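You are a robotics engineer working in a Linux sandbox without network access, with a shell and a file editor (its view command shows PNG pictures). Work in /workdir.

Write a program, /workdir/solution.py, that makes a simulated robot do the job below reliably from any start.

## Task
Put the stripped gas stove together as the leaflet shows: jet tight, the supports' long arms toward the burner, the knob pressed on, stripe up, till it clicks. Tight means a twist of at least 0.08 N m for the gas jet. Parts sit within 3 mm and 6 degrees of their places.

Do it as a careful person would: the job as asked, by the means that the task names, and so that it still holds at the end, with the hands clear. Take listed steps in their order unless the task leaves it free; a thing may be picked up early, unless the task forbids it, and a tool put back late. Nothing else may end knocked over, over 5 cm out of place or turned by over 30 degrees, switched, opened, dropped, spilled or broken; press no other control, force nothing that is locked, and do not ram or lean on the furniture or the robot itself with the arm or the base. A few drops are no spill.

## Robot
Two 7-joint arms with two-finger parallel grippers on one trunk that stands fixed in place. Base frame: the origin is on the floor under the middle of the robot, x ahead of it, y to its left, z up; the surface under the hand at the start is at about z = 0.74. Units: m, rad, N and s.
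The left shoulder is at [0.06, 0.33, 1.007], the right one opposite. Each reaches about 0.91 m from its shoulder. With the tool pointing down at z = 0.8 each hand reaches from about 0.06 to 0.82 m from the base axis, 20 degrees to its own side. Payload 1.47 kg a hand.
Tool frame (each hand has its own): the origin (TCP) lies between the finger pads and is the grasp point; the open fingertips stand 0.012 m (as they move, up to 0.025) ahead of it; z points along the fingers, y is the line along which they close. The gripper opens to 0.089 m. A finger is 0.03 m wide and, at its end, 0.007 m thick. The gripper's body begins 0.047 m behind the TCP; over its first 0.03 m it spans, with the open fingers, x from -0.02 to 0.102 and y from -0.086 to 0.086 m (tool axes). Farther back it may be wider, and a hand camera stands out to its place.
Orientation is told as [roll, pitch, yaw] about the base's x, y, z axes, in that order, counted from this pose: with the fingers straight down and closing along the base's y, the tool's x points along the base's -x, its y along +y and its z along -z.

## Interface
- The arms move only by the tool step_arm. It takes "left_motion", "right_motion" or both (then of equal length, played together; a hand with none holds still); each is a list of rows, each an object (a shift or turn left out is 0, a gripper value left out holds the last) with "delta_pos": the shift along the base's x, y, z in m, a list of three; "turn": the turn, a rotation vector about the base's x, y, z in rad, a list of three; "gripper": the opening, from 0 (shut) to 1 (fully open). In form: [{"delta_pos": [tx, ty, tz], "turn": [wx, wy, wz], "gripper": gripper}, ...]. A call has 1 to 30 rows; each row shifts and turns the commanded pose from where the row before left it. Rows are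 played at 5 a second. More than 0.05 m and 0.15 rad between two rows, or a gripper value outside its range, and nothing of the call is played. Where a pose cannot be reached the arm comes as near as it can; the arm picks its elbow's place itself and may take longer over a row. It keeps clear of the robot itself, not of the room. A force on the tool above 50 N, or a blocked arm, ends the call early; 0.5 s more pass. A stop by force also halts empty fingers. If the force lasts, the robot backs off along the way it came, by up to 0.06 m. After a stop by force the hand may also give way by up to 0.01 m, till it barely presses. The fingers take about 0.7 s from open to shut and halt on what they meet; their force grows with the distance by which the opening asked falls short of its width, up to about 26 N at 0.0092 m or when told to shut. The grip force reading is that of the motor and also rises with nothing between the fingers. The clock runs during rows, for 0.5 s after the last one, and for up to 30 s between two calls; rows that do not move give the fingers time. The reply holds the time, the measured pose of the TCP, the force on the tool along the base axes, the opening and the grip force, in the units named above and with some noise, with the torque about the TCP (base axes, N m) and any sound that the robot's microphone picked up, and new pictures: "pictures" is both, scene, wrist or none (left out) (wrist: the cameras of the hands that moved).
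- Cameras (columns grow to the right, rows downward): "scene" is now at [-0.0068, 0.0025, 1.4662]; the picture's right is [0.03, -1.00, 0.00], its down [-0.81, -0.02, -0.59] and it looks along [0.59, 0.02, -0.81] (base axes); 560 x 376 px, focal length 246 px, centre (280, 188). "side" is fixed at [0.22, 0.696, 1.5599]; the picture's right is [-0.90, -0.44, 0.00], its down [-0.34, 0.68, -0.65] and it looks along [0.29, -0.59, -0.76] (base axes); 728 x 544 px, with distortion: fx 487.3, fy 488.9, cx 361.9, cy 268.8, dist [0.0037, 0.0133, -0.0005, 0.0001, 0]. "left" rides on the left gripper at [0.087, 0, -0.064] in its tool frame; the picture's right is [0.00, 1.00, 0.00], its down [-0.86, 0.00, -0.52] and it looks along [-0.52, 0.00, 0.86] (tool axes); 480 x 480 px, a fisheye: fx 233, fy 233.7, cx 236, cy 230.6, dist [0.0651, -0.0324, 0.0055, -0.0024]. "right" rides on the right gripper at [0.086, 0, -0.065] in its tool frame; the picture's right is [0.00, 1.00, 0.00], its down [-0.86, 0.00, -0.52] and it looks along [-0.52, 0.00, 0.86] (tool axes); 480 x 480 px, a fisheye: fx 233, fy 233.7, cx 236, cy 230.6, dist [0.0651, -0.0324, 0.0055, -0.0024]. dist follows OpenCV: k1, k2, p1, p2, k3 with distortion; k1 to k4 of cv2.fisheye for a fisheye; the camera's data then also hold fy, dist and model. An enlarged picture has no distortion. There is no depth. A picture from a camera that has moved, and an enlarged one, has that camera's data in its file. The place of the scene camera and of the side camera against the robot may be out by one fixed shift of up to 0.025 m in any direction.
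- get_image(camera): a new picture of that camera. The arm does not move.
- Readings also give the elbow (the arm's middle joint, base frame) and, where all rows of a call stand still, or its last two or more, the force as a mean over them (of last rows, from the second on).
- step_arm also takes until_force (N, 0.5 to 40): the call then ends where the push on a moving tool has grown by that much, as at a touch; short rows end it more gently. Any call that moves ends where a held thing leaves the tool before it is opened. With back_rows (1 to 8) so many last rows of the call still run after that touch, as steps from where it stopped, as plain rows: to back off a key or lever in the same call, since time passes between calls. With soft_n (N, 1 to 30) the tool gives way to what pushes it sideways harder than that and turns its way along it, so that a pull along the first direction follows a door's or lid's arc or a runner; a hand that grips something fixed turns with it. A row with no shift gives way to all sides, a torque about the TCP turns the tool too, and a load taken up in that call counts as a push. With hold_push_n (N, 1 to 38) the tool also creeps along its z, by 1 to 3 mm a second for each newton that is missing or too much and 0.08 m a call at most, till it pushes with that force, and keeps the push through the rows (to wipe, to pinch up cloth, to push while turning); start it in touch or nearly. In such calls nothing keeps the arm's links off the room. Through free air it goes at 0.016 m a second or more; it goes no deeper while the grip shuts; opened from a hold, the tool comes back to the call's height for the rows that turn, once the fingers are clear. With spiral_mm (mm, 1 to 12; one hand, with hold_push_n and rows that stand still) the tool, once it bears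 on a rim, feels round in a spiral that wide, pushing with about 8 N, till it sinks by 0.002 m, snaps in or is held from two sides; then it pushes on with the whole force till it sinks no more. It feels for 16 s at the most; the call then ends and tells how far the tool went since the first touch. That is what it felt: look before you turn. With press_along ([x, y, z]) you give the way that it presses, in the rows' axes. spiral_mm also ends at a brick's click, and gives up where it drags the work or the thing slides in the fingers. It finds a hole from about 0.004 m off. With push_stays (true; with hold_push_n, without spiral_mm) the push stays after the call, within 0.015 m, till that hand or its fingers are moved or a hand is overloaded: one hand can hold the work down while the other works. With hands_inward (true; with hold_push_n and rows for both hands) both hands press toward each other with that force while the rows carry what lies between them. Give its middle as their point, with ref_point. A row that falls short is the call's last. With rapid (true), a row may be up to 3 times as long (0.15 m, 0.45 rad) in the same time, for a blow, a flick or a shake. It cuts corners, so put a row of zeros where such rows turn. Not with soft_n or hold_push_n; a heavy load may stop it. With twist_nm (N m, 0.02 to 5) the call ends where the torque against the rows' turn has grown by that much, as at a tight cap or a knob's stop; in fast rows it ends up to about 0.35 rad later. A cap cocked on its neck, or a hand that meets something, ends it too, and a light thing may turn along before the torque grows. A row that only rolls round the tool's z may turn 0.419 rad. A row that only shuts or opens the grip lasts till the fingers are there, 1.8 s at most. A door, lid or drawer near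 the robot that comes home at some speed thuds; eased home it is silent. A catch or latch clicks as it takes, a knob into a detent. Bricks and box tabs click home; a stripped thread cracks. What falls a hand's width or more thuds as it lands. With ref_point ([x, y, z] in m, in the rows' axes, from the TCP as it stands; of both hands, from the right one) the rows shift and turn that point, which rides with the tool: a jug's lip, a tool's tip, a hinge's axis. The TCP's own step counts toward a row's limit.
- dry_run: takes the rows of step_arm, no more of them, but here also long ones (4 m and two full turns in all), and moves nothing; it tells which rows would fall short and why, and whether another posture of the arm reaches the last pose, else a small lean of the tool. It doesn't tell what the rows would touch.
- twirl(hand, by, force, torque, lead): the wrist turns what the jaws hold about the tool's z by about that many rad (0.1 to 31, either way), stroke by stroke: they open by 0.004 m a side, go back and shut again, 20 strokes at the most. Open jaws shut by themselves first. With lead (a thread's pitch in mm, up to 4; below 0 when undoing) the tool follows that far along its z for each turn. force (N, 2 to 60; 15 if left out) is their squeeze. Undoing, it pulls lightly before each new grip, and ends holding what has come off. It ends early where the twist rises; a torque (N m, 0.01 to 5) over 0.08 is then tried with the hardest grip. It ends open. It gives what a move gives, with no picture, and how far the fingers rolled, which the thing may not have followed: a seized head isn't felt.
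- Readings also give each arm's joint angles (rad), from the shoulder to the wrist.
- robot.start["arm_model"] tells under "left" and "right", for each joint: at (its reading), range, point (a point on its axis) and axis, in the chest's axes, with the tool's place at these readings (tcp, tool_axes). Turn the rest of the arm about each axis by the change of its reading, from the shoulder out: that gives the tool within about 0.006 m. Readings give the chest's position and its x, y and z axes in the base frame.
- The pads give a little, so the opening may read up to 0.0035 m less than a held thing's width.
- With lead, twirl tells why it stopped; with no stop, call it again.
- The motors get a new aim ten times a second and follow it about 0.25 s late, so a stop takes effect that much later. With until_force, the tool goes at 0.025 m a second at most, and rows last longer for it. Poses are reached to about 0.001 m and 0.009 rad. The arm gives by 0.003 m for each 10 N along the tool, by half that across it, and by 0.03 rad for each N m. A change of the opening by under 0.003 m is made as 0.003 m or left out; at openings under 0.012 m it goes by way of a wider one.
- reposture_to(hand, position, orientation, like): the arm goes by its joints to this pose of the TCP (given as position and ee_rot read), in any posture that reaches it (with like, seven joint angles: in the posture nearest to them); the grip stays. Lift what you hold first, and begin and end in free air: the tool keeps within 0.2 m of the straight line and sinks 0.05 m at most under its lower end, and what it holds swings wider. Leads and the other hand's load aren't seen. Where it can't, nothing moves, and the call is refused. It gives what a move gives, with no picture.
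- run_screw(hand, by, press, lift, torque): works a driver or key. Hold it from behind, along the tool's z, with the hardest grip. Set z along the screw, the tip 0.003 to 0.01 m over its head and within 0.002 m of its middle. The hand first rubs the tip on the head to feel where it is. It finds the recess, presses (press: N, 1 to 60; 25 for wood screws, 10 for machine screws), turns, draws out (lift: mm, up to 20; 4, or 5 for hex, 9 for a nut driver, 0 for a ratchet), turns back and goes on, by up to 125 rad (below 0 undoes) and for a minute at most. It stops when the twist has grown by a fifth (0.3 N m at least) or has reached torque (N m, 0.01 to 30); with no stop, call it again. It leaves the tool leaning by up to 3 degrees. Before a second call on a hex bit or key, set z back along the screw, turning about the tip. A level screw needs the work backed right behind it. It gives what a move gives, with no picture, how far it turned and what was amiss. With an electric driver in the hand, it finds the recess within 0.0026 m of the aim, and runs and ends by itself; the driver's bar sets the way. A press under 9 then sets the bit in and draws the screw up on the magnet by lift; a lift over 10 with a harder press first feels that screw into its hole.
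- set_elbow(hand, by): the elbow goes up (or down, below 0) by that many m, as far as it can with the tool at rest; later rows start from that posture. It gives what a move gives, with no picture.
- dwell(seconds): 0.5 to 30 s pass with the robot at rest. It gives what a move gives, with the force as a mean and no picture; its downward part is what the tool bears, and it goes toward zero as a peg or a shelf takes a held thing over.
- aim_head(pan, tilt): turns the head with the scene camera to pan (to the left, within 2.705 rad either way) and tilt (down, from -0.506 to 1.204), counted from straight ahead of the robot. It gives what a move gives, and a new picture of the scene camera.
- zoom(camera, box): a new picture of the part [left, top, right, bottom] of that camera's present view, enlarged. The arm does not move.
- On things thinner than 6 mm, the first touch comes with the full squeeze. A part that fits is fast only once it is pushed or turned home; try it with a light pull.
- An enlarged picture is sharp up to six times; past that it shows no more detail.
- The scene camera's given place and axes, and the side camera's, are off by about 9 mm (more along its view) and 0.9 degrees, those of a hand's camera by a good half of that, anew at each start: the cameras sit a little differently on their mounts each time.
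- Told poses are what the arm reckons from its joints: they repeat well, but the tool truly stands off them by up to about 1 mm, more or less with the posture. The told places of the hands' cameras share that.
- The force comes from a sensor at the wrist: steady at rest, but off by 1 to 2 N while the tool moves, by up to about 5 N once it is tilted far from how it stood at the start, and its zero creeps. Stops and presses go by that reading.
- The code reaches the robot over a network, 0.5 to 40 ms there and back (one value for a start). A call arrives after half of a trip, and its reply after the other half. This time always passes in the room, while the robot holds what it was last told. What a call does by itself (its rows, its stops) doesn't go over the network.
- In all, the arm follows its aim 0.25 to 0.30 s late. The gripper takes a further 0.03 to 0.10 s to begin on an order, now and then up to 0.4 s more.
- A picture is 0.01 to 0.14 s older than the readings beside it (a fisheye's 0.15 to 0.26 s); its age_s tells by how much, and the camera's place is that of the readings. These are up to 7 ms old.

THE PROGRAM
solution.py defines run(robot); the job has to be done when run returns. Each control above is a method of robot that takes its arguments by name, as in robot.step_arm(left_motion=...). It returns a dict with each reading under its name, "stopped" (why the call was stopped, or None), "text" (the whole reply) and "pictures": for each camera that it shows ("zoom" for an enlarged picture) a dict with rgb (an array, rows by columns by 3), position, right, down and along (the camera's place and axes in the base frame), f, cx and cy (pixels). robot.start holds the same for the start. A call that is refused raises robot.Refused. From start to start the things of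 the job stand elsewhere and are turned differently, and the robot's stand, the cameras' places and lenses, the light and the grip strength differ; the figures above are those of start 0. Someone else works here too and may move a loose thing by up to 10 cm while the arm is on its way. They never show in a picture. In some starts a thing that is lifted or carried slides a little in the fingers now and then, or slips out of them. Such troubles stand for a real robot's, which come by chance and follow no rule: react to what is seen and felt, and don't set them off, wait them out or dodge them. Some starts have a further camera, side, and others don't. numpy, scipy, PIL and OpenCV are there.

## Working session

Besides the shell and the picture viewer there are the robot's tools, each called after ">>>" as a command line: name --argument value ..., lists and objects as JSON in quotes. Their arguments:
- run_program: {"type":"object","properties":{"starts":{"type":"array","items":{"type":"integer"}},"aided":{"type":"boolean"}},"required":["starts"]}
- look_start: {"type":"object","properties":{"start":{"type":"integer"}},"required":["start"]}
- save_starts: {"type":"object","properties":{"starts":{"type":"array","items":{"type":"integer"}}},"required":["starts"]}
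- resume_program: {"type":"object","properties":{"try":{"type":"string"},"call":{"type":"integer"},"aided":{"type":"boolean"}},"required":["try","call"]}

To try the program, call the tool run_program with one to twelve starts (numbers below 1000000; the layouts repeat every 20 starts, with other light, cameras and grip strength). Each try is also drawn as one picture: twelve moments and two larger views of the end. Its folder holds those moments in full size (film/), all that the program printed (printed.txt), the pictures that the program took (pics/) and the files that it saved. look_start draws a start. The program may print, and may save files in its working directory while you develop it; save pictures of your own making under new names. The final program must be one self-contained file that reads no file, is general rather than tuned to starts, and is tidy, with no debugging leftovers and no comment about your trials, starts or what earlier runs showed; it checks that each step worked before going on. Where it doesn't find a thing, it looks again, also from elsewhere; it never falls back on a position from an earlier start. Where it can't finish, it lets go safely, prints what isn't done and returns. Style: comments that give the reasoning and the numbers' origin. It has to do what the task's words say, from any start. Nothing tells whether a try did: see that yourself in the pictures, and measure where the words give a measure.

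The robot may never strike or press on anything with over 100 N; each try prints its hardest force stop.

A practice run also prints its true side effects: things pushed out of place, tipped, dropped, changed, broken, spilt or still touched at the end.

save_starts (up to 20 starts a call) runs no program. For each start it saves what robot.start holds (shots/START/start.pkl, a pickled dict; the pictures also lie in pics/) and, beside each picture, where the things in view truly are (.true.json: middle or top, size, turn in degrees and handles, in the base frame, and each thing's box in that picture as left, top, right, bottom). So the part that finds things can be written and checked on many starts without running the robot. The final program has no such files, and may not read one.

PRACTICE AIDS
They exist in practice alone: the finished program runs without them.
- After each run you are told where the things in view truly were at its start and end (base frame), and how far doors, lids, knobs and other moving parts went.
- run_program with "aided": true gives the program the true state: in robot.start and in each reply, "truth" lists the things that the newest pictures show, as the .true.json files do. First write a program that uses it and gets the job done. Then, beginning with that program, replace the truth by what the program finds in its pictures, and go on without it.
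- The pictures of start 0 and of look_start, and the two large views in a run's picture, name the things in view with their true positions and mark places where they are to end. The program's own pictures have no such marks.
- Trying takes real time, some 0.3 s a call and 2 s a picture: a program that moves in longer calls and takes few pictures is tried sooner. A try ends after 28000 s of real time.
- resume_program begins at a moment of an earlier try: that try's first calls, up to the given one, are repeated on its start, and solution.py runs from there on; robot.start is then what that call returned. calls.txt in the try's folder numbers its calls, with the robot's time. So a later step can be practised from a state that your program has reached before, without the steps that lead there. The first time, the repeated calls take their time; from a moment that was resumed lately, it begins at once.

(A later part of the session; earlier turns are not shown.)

```bash
cd /workdir && cat src/a_geom.py src/b_vision.py src/b1_colour.py
```

```text
import collections
import copy
import itertools
import math
import operator
from functools import cached_property

import cv2
import numpy as np
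from scipy.spatial.transform import Rotation

MM = 0.001
X, Y, Z = np.eye(3)


# ---------------------------------------------------------------------------
# Frames: a pose is a 4 x 4 matrix, in metres.
# ---------------------------------------------------------------------------

def frame(rotation=None, origin=(0, 0, 0)):
    pose = np.eye(4)
    if rotation is not None:
        pose[:3, :3] = rotation
    pose[:3, 3] = origin
    return pose


def shift(x=0.0, y=0.0, z=0.0):
    return frame(origin=(x, y, z))


def turn(vector):
    return frame(Rotation.from_rotvec(vector).as_matrix())


def flat(x, y, z, yaw=0.0):
    """The pose of something that stands upright."""
    return shift(x, y, z) @ turn(Z * yaw)


def inverse(pose):
    return frame(pose[:3, :3].T, -pose[:3, :3].T @ pose[:3, 3])


def apply(pose, points):
    return np.asarray(points) @ pose[:3, :3].T + pose[:3, 3]


def moved(pose, by):
    """The pose shifted along the base's axes."""
    return frame(origin=by) @ pose


def unit(vectors):
    return vectors / np.maximum(np.linalg.norm(vectors, axis=-1, keepdims=True), 1e-12)


def wrap(angle):
    return (angle + math.pi) % math.tau - math.pi


def yaw_of(pose):
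    return math.atan2(pose[1, 0], pose[0, 0])


def turn_between(a, b):
    """The rotation vector, in base axes, that takes pose a to pose b."""
    return Rotation.from_matrix(b[:3, :3] @ a[:3, :3].T).as_rotvec()


def gap(a, b):
    """Distance and angle between two poses."""
    return np.linalg.norm(a[:3, 3] - b[:3, 3]), np.linalg.norm(turn_between(a, b))


def angle_between(a, b):
    return math.acos(np.clip(unit(a) @ unit(b), -1, 1))


def facing(direction, origin=(0, 0, 0)):
    """A pose whose z axis points that way."""
    z = unit(direction)
    x = unit(np.cross(np.eye(3)[np.abs(z).argmin()], z))
    return frame(np.array([x, np.cross(z, x), z]).T, origin)


def between(a, b, steps):
    """Poses along the straight line from a to b."""
    spin = turn_between(a, b)
    return [frame((turn(spin * s) @ a)[:3, :3], a[:3, 3] * (1 - s) + b[:3, 3] * s) for s in steps]


DOWN = frame(np.diag([-1.0, 1.0, -1.0]))  # the tool at roll = pitch = yaw = 0


# ---------------------------------------------------------------------------
# Kinematics, from the arm model that the robot gives at the start.
# ---------------------------------------------------------------------------

class Chain:
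    def __init__(self, start, side):
        model = start["arm_model"][side]
        chest = frame(np.transpose(start["chest axes"]), start["chest position"])
        self.rest = np.array(model["at"])
        self.low, self.high = np.transpose(model["range"])
        self.axes = unit(np.array(model["axis"]) @ chest[:3, :3].T)
        self.points = apply(chest, model["point"])
        self.tool = chest @ frame(np.transpose(model["tool_axes"]), model["tcp"])
        self.shoulder = self.points[0]

    def forward(self, q):
        """Tool poses, joint axes and joint points for n postures."""
        link = np.tile(np.eye(4), (len(q), 1, 1))
        axes, points = [], []
        for axis, point, angle in zip(self.axes, self.points, (q - self.rest).T):
            axes.append(link[:, :3, :3] @ axis)
            points.append(link[:, :3, :3] @ point + link[:, :3, 3])
            step = np.tile(np.eye(4), (len(q), 1, 1))
            step[:, :3, :3] = Rotation.from_rotvec(angle[:, None] * axis).as_matrix()
            step[:, :3, 3] = point - step[:, :3, :3] @ point
            link = link @ step
        return link @ self.tool, np.stack(axes, 1), np.stack(points, 1)

    def solve(self, poses):
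        """Elbow-up postures for these tool poses, and whether each is in comfortable reach."""
        poses = np.asarray(poses)
        aim = poses[:, :3, 3] - 0.2 * poses[:, :3, 2] - self.shoulder
        q = np.tile([0, 0.3, 0, 1.8, 0, 1.5, 0], (len(poses), 1)).astype(float)
        q[:, 0] = np.arctan2(aim[:, 1], aim[:, 0]) * self.axes[0, 2]
        for step in range(30):
            tool, axes, points = self.forward(q)
            spin = Rotation.from_matrix(poses[:, :3, :3] @ tool[:, :3, :3].transpose(0, 2, 1))
            if step == 0:
                # Start the last joint on the side of its 350 degree range that the pose needs.
                quat = spin.as_quat()
                q[:, 6] = wrap(2 * np.arctan2((quat[:, :3] * axes[:, 6]).sum(1), quat[:, 3]))
                continue
            error = np.hstack([poses[:, :3, 3] - tool[:, :3, 3], 0.3 * spin.as_rotvec()])
            jacobian = np.concatenate([np.cross(axes, tool[:, None, :3, 3] - points), 0.3 * axes], 2)
            # The spare freedom keeps the elbow up (joint 3 at zero), and swings it
            # aside only where the last joint would come near its stop.
            over = q[:, 6] - np.clip(q[:, 6], -2.68, 2.68)
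            weight = np.full(q.shape, 0.02)
            weight[:, 2], weight[:, 6] = 0.05, 0.02 + 1.0 * (over != 0)
            wish = np.zeros_like(q)
            wish[:, 2], wish[:, 6] = -0.03 * q[:, 2], -over
            normal = jacobian @ jacobian.transpose(0, 2, 1) + 0.01 * weight[:, None] * np.eye(7)
            pull = (jacobian @ error[..., None])[..., 0] + 0.01 * wish * (step < 24)
            change = np.linalg.solve(normal, pull[..., None])[..., 0]
            q += change / np.maximum(1, np.abs(change).max(1, keepdims=True) / 0.4)
        margin = [0.25, 0.25, 0.25, 0.08, 0.25, 0.25, 0.25]
        inside = ((q > self.low + margin) & (q < self.high - margin)).all(1)
        return q, inside & (np.linalg.norm(error, axis=1) < MM) & (q[:, 3] > 0.7)


# ---------------------------------------------------------------------------
# Room for the hand: things are blocks, the hand and forearm a cloud of balls.
# ---------------------------------------------------------------------------

class Block:
    """An upright box in a thing's frame, from limits in mm; round makes it a cylinder."""

    def __init__(self, xs, ys, zs, round=False, pose=None):
        limits = np.array([xs, ys, zs]) * MM
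        self.pose = (np.eye(4) if pose is None else pose) @ frame(origin=limits.mean(1))
        self.half = np.abs(limits[:, 1] - limits[:, 0]) / 2
        self.corner = self.half[:2].min() if round else 0.0

    def at(self, pose):
        block = copy.copy(self)
        block.pose = pose @ self.pose
        return block

    def distance(self, points):
        out = np.abs((points - self.pose[:3, 3]) @ self.pose[:3, :3]) - self.half
        x, y = out[..., 0] + self.corner, out[..., 1] + self.corner
        side = np.hypot(np.maximum(x, 0), np.maximum(y, 0)) + np.minimum(np.maximum(x, y), 0) - self.corner
        top = out[..., 2]
        return np.hypot(np.maximum(side, 0), np.maximum(top, 0)) + np.minimum(np.maximum(side, top), 0)

    def balls(self, pitch):
        """Points on its faces, as balls of no radius."""
        ticks = [np.linspace(-1, 1, 1 + math.ceil(2 * h / pitch)) for h in self.half]
        grid = np.stack(np.meshgrid(*ticks), -1).reshape(-1, 3)
        grid = grid[np.abs(grid).max(1) == 1]
        if self.corner:
            grid[:, :2] /= np.maximum(1, np.hypot(grid[:, 0], grid[:, 1]))[:, None]
        return np.c_[apply(self.pose, grid * self.half), np.zeros(len(grid))]

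    def hides(self, eye, points, margin):
        """Whether the lines of sight from the eye to the points pass through it, grown by the margin."""
        start = (eye - self.pose[:3, 3]) @ self.pose[:3, :3]
        way = (points - eye) @ self.pose[:3, :3] + 1e-9
        near, far = (-self.half - margin - start) / way, (self.half + margin - start) / way
        enter, leave = np.minimum(near, far).max(-1), np.maximum(near, far).min(-1)
        if self.corner:
            a, b = (way[..., :2] ** 2).sum(-1), way[..., :2] @ start[:2]
            root = np.sqrt(np.maximum(b * b - a * (start[:2] @ start[:2] - (self.corner + margin) ** 2), 0))
            enter, leave = np.maximum(enter, (-b - root) / a), np.minimum(leave, (-b + root) / a)
        return (enter < leave) & (enter < 1) & (leave > 0)

    def flanks(self, eye):
        """The two straight edges of a cylinder's outline, as seen from the eye; a cone may show none."""
        x, y, z = apply(inverse(self.pose), eye)
        cosine = (self.corner + self.flare * (self.half[2] - z)) / math.hypot(x, y, 1e-9)
        depths = np.linspace(0.25, 1.75, int(np.clip(self.half[2] / MM, 4, 16))) * self.half[2]
        edges = []
        for side in (-1, 1) if abs(cosine) < 1 else ():
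            out = turn(Z * (math.atan2(y, x) + side * math.acos(cosine)))[:3, 0]
            down = self.flare * out - Z
            edges += [[*self.corner * out + self.half[2] * Z + depth * down, *unit(down)] for depth in depths]
        return placed(self.pose, np.reshape(edges, (-1, 6)))


def cylinder(radius, zs, x=0.0, y=0.0, flare=0.0):
    """With a flare, its outline is that of a cone that widens downward at this slope."""
    block = Block((x - radius, x + radius), (y - radius, y + radius), zs, round=True)
    block.flare = flare
    return block


OPEN = 88.8 * MM


def tip_lead(opening):
    """How far the fingertips stand ahead of the TCP: they swing on 55 mm links, which
    gives the stated 12 mm when open and 25 mm at the most."""
    return math.sqrt((55 * MM) ** 2 - (opening / 2 - 8.9 * MM) ** 2) - 30 * MM


def finger_blocks(opening):
    """Plates, their ribs and the knuckles, in the tool's frame."""
    h, tip = opening / 2 / MM, tip_lead(opening) / MM
    blocks = []
    for s in (-1, 1):
        blocks += [Block((-15.5, 15.5), (s * h, s * (h + 7.7)), (tip - 44, tip)),
                   Block((-8, 8), (s * h, s * (h + 14)), (tip - 44, tip - 16)),
                   Block((-19, 19), (s * (h + 1), s * (h + 24)), (tip - 62, tip - 42)),
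                   Block((-20, 20), (s * (h / 2), s * (h + 42)), (-80, tip - 60))]
    return blocks


BODY = [Block((-20, 102), (-45, 45), (-77, -47)), Block((-45, 102), (-55, 55), (-125, -70))]
PALM = Block((-40, 32), (-48, 48), (-130, -47))  # the part of the body that the camera sees
WRIST = cylinder(55, (-320, -110))
FOREARM = 65 * MM  # its radius


def hand_balls(opening):
    """The gripper with its camera and wrist, in the tool's frame."""
    fingers = [block.balls(5 * MM if i % 4 < 2 else 12 * MM) for i, block in enumerate(finger_blocks(opening))]
    wrist = [(0, 0, z, 0.055) for z in np.arange(-0.13, -0.3, -0.03)]
    return np.vstack(fingers + [block.balls(25 * MM) for block in BODY] + [wrist])


def clearance(balls, blocks):
    """For n clouds of balls (x, y, z, radius), the distance to each block, up to 50 mm."""
    room = np.full((len(balls), len(blocks)), 0.05)
    reach = 0.05 + balls[..., 3:]
    low, high = (balls[..., :3] - reach).min(1), (balls[..., :3] + reach).max(1)
    for k, block in enumerate(blocks):
        span = np.abs(block.pose[:3, :3]) @ block.half
        near = ((block.pose[:3, 3] + span > low) & (block.pose[:3, 3] - span < high)).all(1)
        if near.any():
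            room[near, k] = np.minimum(0.05, (block.distance(balls[near, :, :3]) - balls[near, :, 3]).min(1))
    return room


def carried(poses, balls):
    """The cloud of balls at each of n poses."""
    poses = np.asarray(poses)
    points = balls[:, :3] @ poses[:, :3, :3].transpose(0, 2, 1) + poses[:, None, :3, 3]
    return np.concatenate([points, np.broadcast_to(balls[:, 3:], (*points.shape[:2], 1))], 2)


def lowest(pose, balls):
    """The height of the cloud's lowest point at that pose."""
    return apply(pose, balls[:, :3])[:, 2].min()


# ---------------------------------------------------------------------------
# Seeing: a shape is a set of edges, matched to the edges of a picture.
# Edges are rows of (point, tangent); they are written down in mm.
# ---------------------------------------------------------------------------

def ring(radius, z, x=0.0, y=0.0):
    a = np.linspace(0, math.tau, int(np.clip(3 * radius, 12, 48)), endpoint=False)
    points = np.c_[x + radius * np.cos(a), y + radius * np.sin(a), z + 0 * a]
    return np.c_[points * MM, -np.sin(a), np.cos(a), 0 * a]


def line(*corners):
    """Edges from corner to corner, sampled clear of the rounded corners."""
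    rows = []
    for a, b in zip(np.array(corners[:-1], float), np.array(corners[1:], float)):
        length = np.linalg.norm(b - a)
        trim = min(0.3, 0.06 + 1.2 / length)
        for s in np.linspace(trim, 1 - trim, int(np.clip(1.4 * math.sqrt(length), 3, 18))):
            rows.append([*(a + (b - a) * s) * MM, *(b - a) / length])
    return np.array(rows)


def rectangle(xs, ys, z):
    return line(*[(xs[i], ys[j], z) for i, j in ((0, 0), (1, 0), (1, 1), (0, 1), (0, 0))])


def placed(pose, edges):
    return np.c_[apply(pose, edges[:, :3]), edges[:, 3:] @ pose[:3, :3].T]


class Shape:
    """Edges; solids that hide some of them; cylinders whose flanks show; and spots of known colour."""

    def __init__(self, edges, solids=(), flanks=(), spots=None):
        self.edges, self.solids, self.flanks = np.vstack(edges), list(solids), list(flanks)
        self.spots = {colour: np.array(points) * MM for colour, points in (spots or {}).items()}
        self.middle = (self.edges[:, :3].min(0) + self.edges[:, :3].max(0)) / 2
        self.radius = np.linalg.norm(self.edges[:, :3] - self.middle, axis=1).max()

    def outline(self, pose, eye):
        """The edges, in the shape's frame, that don't point at the eye and that it doesn't itself hide."""
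        eye = apply(inverse(pose), eye)
        edges = np.vstack([self.edges] + [block.flanks(eye) for block in self.flanks])
        edges = edges[np.abs((unit(edges[:, :3] - eye) * edges[:, 3:]).sum(1)) < 0.92]
        for block in self.solids + self.flanks:
            edges = edges[~block.hides(eye, edges[:, :3], -0.3 * MM)]
        return edges


class View:
    """A pinhole picture with its camera's pose; cover lists blocks that stand in its way."""

    def __init__(self, rgb, camera, focal, centre, cover=()):
        self.rgb, self.camera, self.focal, self.cover = rgb, camera, focal, list(cover)
        self.centre = np.array(centre) - 0.5  # given from the picture's corner, not its first pixel
        self.eye = camera[:3, 3]
        self.size = np.array(rgb.shape[1::-1])
        self.valid = np.ones(rgb.shape[:2], bool)

    def unhidden(self, blocks):
        """The pixels that show something, and none of these blocks."""
        pixels = np.stack(np.meshgrid(*[np.arange(2, n, 4.0) for n in self.size]), -1)
        ends, hidden = self.eye + self.rays(pixels), np.zeros(pixels.shape[:2], bool)
        for block in blocks:
            hidden |= block.hides(self.eye, ends, 2 * MM)
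        return self.valid & (cv2.resize(hidden.astype(np.uint8), self.valid.shape[::-1], interpolation=cv2.INTER_NEAREST) == 0)

    def project(self, points):
        local = (points - self.eye) @ self.camera[:3, :3]
        return self.centre + self.focal * local[..., :2] / np.maximum(local[..., 2:], MM)

    def rays(self, pixels):
        local = np.concatenate([(pixels - self.centre) / self.focal, np.ones_like(pixels[..., :1])], -1)
        return local @ self.camera[:3, :3].T

    def shows(self, points):
        pixels = self.project(points)
        seen = ((pixels > 3) & (pixels < self.size - 4)).all(-1)
        columns, rows = (pixels * seen[:, None]).astype(int).T
        seen &= self.valid[rows, columns]
        for block in self.cover:
            seen &= ~block.hides(self.eye, points, 0.6 * MM)
        return seen

    def normals(self, edges):
        """Where the edges lie in the picture, and the directions across them."""
        pixels = self.project(edges[:, :3])
        along = unit(self.project(edges[:, :3] + 0.1 * MM * edges[:, 3:]) - pixels)
        return pixels, np.c_[-along[:, 1], along[:, 0]]

    @cached_property
    def gradient(self):
        smooth = cv2.GaussianBlur(self.rgb.astype(np.float32), (0, 0), 0.9)
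        return cv2.Scharr(smooth, -1, 1, 0) / 32, cv2.Scharr(smooth, -1, 0, 1) / 32

    @cached_property
    def faint(self):
        """The weakest slope that counts as an edge: well over this picture's grain."""
        return max(1.0, 2.2 * float(np.median(np.linalg.norm(self.gradient[0][::4, ::4], axis=2))))

    def edge_pixels(self):
        """Where the picture has edges, and the bearing across them in twelfths of a half turn."""
        gx, gy = self.gradient
        strongest = (gx * gx + gy * gy).argmax(2)[..., None]
        gx, gy = (np.take_along_axis(g, strongest, 2)[..., 0] for g in (gx, gy))
        found = cv2.Canny((16 * gx).astype(np.int16), (16 * gy).astype(np.int16),
                          16 * self.faint, 32 * self.faint, L2gradient=True) > 0
        return found & self.valid, np.arctan2(gy, gx) * 12 / math.pi

    @cached_property
    def edge_distance(self):
        """For each of 12 directions, every pixel's distance to the nearest edge that faces that way."""
        found, bearing = self.edge_pixels()
        return np.array([cv2.distanceTransform(1 - (found & (np.abs((bearing - k + 6) % 12 - 6) < 1.3)).astype(np.uint8),
                                               cv2.DIST_L2, 3) for k in range(12)])

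    def forget(self, blocks, longest):
        """Leave out these blocks, and all straight edges that are longer than so many pixels."""
        keep = self.unhidden(blocks).astype(np.uint8)
        found = cv2.dilate(self.edge_pixels()[0].astype(np.uint8), np.ones((2, 2), np.uint8))
        lines = cv2.HoughLinesP(found, 1, math.pi / 720, int(0.8 * longest), minLineLength=longest, maxLineGap=3)
        for x0, y0, x1, y1 in () if lines is None else lines[:, 0]:
            cv2.line(keep, (x0, y0), (x1, y1), 0, 3)
        self.valid = keep > 0

    def nearest_edges(self, edges, reach):
        """Look across each model edge, reach pixels either way, for the picture's edge."""
        pixels, across = self.normals(edges)
        steps = np.arange(-reach - 0.5, reach + 0.6, 0.5)
        at = (pixels[:, None] + across[:, None] * steps[:, None]).astype(np.float32)
        gx, gy = (cv2.remap(g, at[..., 0], at[..., 1], cv2.INTER_LINEAR) for g in self.gradient)
        nx, ny = across[:, 0, None, None], across[:, 1, None, None]
        slope, aslant = np.linalg.norm(gx * nx + gy * ny, axis=2), np.linalg.norm(gy * nx - gx * ny, axis=2)
        middle = slope[:, 1:-1]
        peak = (middle >= slope[:, :-2]) & (middle > slope[:, 2:]) & (middle > 1.5 * self.faint) & (middle > 2 * aslant[:, 1:-1])
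        merit = peak * np.sqrt(middle) * np.exp(-1.5 * (steps[1:-1] / reach) ** 2)
        row, best = np.arange(len(edges)), merit.argmax(1)
        a, b, c = (slope[row, best + k] for k in range(3))
        offset = steps[best + 1] + 0.25 * (a - c) / np.minimum(a - 2 * b + c, -1e-6)
        return pixels + across * offset[:, None], across, merit[row, best] > 0

    def pixel(self, point):
        """The size of a pixel at that point."""
        return max(float((point - self.eye) @ self.camera[:3, 2]), 0.02) / self.focal


def edge_scores(shape, pose, offsets, views, slack):
    """How well the outline, shifted by each offset, lies on edges: 0 to 1."""
    total, count = np.zeros(len(offsets)), np.zeros(len(offsets))
    for view in views:
        edges = placed(pose, shape.outline(pose, view.eye - offsets.mean(0)))
        for block in view.cover:
            edges = edges[~block.hides(view.eye - offsets.mean(0), edges[:, :3], MM)]
        edges = edges[::1 + len(edges) // 120]
        across = view.normals(edges + np.r_[offsets.mean(0), 0, 0, 0])[1]
        bearing = np.rint(np.arctan2(across[:, 1], across[:, 0]) * 12 / math.pi).astype(int) % 12
        pixels = np.rint(view.project(edges[:, :3] + offsets[:, None])).astype(int)
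        inside = ((pixels >= 0) & (pixels < view.size)).all(2)
        pixels *= inside[..., None]
        inside &= view.valid[pixels[..., 1], pixels[..., 0]]
        reach = 1.5 + slack / view.pixel(pose[:3, 3] + offsets.mean(0))
        near = np.maximum(0, 1 - (view.edge_distance[bearing, pixels[..., 1], pixels[..., 0]] / reach) ** 2)
        total += (near * inside).sum(1)
        count += inside.sum(1)
    return total / np.maximum(count, max(1, 0.8 * count.max()))


def grid(reach, step, axes=(X, Y)):
    ticks = np.arange(-math.ceil(reach / step), math.ceil(reach / step) + 1) * step
    return np.stack(np.meshgrid(*[ticks] * len(axes)), -1).reshape(-1, len(axes)) @ np.array(axes)


def search(shape, poses, views, reach, step, axes=(X, Y)):
    """The best match among these poses, each shifted over a grid; then again on finer grids."""
    while True:
        offsets = grid(reach, step, axes)
        scores = np.array([edge_scores(shape, pose, offsets, views, step) for pose in poses])
        which, where = np.unravel_index(scores.argmax(), scores.shape)
        best = moved(poses[which], offsets[where])
        if step < 0.7 * MM:
            return best
        poses = [moved(pose, offsets[where]) for pose in poses]
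        reach, step = 1.5 * step, step / 2


def refine(shape, pose, views, spread, reach=1.2 * MM):
    """Fit the pose to the edges within reach of it. spread is how far it may be out in its three
    shifts and three turns. Returns the pose and the share of the visible outline that was found."""
    centre = apply(pose, shape.middle)
    pivot = frame(origin=centre)

    def posed(change):
        return pivot @ shift(*change[:3]) @ turn(change[3:]) @ inverse(pivot) @ pose

    change, spread, share = np.zeros(6), np.array(spread, float), 0.0
    for scale in (1, 0.7, 0.45, 0.3, 0.2):
        matches, visible = [], 0
        for view in views:
            edges = shape.outline(posed(change), view.eye)
            edges = edges[view.shows(apply(posed(change), edges[:, :3]))]
            if len(edges):
                pixels = max(2.0, scale * reach / view.pixel(centre))
                at, across, found = view.nearest_edges(placed(posed(change), edges), pixels)
                matches.append((view, edges[found, :3], at[found], across[found]))
                visible += len(edges)
        if sum(len(match[1]) for match in matches) < 12:
            return pose, 0.0

        def misses(change):
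            return np.concatenate([((view.project(apply(posed(change), points)) - at) * across).sum(1)
                                   for view, points, at, across in matches])

        for _ in range(3):
            miss = misses(change)
            slopes = np.array([(misses(change + 1e-5 * e) - miss) / 1e-5 for e in np.eye(6)])
            # Robust weights; neighbouring samples err together, so each counts as 1.5 px unsure.
            weights = 1 / (1 + (miss / max(0.7, pixels / 4)) ** 2) / 1.5 ** 2
            change = change - np.linalg.solve(slopes * weights @ slopes.T + np.diag(spread ** -2),
                                              slopes * weights @ miss + change * spread ** -2)
        share = (np.abs(misses(change)) < 1.5).sum() / visible
    return posed(change), share


# The hand camera's drawn place in the tool's frame; it really sits up to 10 mm off.
MOUNT = frame(np.array([Y, unit(np.array([-0.856, 0, -0.517])), unit(np.array([-0.517, 0, 0.856]))]).T,
              (0.0863, 0, -0.0654))

# The open fingers' outline from that camera: the plate's outer side and end, the pad's
# end and far side, and the rib.
FINGERS = Shape([line(*[(x, side * (44.4 + y), z) for x, y, z in ends]) for side in (-1, 1) for ends in (
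    ((15, 7.74, 9.5), (15, 7.74, 2)), ((15, 7.74, 2), (15, 7.74, -5)), ((15, 2, 10.9), (15, 7, 10.9)),
    ((11, 0.3, 11.4), (0, 0.3, 11.4)), ((0, 0.3, 11.4), (-11, 0.3, 11.4)),
    ((-15.2, 0.3, 7), (-15.2, 0.3, -10)), ((-15.2, 0.3, -10), (-15.2, 0.3, -26)),
    ((8, 14, -7), (8, 14, -24)))])
FINGER_BOXES = ([85, 265, 185, 365], [295, 265, 395, 365])


def find_mount(pictures):
    """The camera's true place in the tool's frame, from enlarged pictures of the fingers."""
    views = [View(p["rgb"], MOUNT, p["f"], (p["cx"], p["cy"])) for p in pictures]
    pose = search(FINGERS, [np.eye(4)], views, 14 * MM, 2 * MM, (X, Y, Z))
    return inverse(refine(FINGERS, pose, views, [5 * MM] * 3 + [0.01] * 3)[0]) @ MOUNT


def fisheye_pixels(lens, local):
    """Where points, given in the camera's frame, fall in the hand camera's own picture."""
    radius = np.maximum(np.hypot(local[..., 0], local[..., 1]), 1e-9)
    angle = np.arctan2(radius, local[..., 2])
    bent = angle * np.polyval([*lens["dist"][::-1], 1], angle ** 2) / radius
    return np.stack([lens["cx"] + lens["f"] * local[..., 0] * bent, lens["cy"] + lens["fy"] * local[..., 1] * bent], -1)


def straightened(picture, camera, axes, focal, size, cover):
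    """A fisheye picture redrawn as a pinhole camera with other axes would show it."""
    view = View(np.zeros((size, size, 3), np.uint8), frame(axes, camera[:3, 3]), focal, (size / 2, size / 2), cover)
    rays = view.rays(np.stack(np.meshgrid(np.arange(size), np.arange(size)), -1).astype(float))
    at = (fisheye_pixels(picture, rays @ camera[:3, :3]) - 0.5).astype(np.float32)
    view.rgb = cv2.remap(picture["rgb"], at[..., 0], at[..., 1], cv2.INTER_CUBIC)
    view.valid = (np.linalg.norm(at - 240, axis=2) < 262) & (np.abs(at - 240).max(2) < 238)
    return view


# ---------------------------------------------------------------------------
# Finding a thing anywhere on the bench: its spots of known colour are slid over
# a wide picture. Colours are logs of ratios to the bench's own wood, which
# cancels each camera's brightness and cast.
# ---------------------------------------------------------------------------

COLOURS = {  # limits of: lightness, blue over red, green over red
    "wood": ((-0.8, 0.5), (-0.25, 0.2), (-0.08, 0.09)),
    "gold": ((-1.0, 0.7), (-0.4, 0.2), (-0.09, 0.1)),
    "brown": ((-2.2, -0.35), (-0.3, 0.45), (-0.4, 0.04)),
    "bench": ((-1.6, 0.5), (-0.3, 0.33), (-0.3, 0.08)),  # wood or brown
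    "black": ((-5, -0.6), (-0.05, 2), (0.0, 1)),
    "grey": ((-1.2, 1.0), (0.2, 2), (0.05, 1)),
    "white": ((-0.7, 1.2), (0.12, 2), (0.02, 1)),
    "brass": ((-1.8, 0.8), (-3, -0.2), (-0.4, 0.2)),
}


def likenesses(view):
    """For each colour, how much each pixel is like it: 0 to 1."""
    rgb = cv2.GaussianBlur(view.rgb.astype(np.float32), (0, 0), 0.7)
    # In warm light the floor and the hand look woody too, so only the bench's middle is sampled.
    points = grid(0.5, 4 * MM) * [0.6, 1, 0] + [0.6, 0, TABLE]
    columns, rows = view.project(points[view.shows(points)]).astype(int).T
    r, g, b = rgb[rows, columns].T
    woody = rgb[rows, columns][(b > 0.35 * r) & (b < 0.75 * r) & (g > 0.68 * r) & (g < 0.98 * r) & (r > 60)]
    wood = np.median(woody[woody[:, 0] >= np.percentile(woody[:, 0], 30)], 0) if len(woody) else np.full(3, 128)
    r, g, b = np.moveaxis(np.log((rgb + 6) / (wood + 6)), 2, 0)
    features = (((r + g + b) / 3, 0.3), (b - r, 0.2), (g - r, 0.08))
    return {colour: np.prod([np.clip(0.5 + np.minimum(value - low, high - value) / soft, 0, 1)
                                          for (value, soft), (low, high) in zip(features, limits)], 0)
            for colour, limits in COLOURS.items()}


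def proposals(kind, view, likeness, free, count):
    """The likeliest poses, with scores, among the free pixels around the spot under the camera."""
    step = float(np.clip(kind.shape.radius / 12, 2 * MM, 4 * MM))
    half = round((0.25 + kind.shape.radius) / step)  # small things are only made out from close by
    pad = math.ceil(max(np.hypot(*spots.T[:2]).max() for spots in kind.shape.spots.values()) / step)
    turns = 1 if kind.ways == 0 else int(np.clip(pad * 3, 24, 90)) // kind.ways
    rasters = {}

    def raster(colour, z):
        """The colour's likeness, and whether it is seen, over the level plane at that height."""
        if (colour, z) not in rasters:
            corner = np.array([*view.eye[:2] - (half + pad) * step, z])
            local = np.array([step * Y, step * X, corner - view.eye]) @ view.camera[:3, :3]
            warp = np.array([[view.focal, 0, view.centre[0]], [0, view.focal, view.centre[1]], [0, 0, 1]]) @ local.T
            rasters[colour, z] = cv2.warpPerspective(
                np.dstack([likeness[colour] * free, free]).astype(np.float32), warp, (2 * (half + pad) + 1,) * 2,
                flags=cv2.INTER_LINEAR | cv2.WARP_INVERSE_MAP)
        return rasters[colour, z]

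    best, yaws = np.zeros((2, 2 * half + 1, 2 * half + 1), np.float32)
    for yaw in np.arange(turns) * math.tau / turns / max(1, kind.ways):
        score = 1.0
        for colour, spots in kind.shape.spots.items():
            total = np.zeros((*best.shape, 2), np.float32)
            for x, y, z in apply(flat(0, 0, TABLE + kind.height, yaw), spots):
                i, j = pad + round(x / step), pad + round(y / step)
                total += raster(colour, round(z, 3))[i:i + len(best), j:j + len(best)]
            score = score * total[..., 0] / np.maximum(total[..., 1], 0.8 * len(spots))
        yaws[score > best] = yaw
        best = np.maximum(best, score)
    for _ in range(count):
        i, j = np.unravel_index(best.argmax(), best.shape)
        place = view.eye[:2] + (np.array([i, j]) - half) * step
        yield float(best[i, j]), flat(*place, TABLE + kind.height, float(yaws[i, j]))
        cv2.circle(best, (int(j), int(i)), max(6, pad // 2), 0, -1)
```

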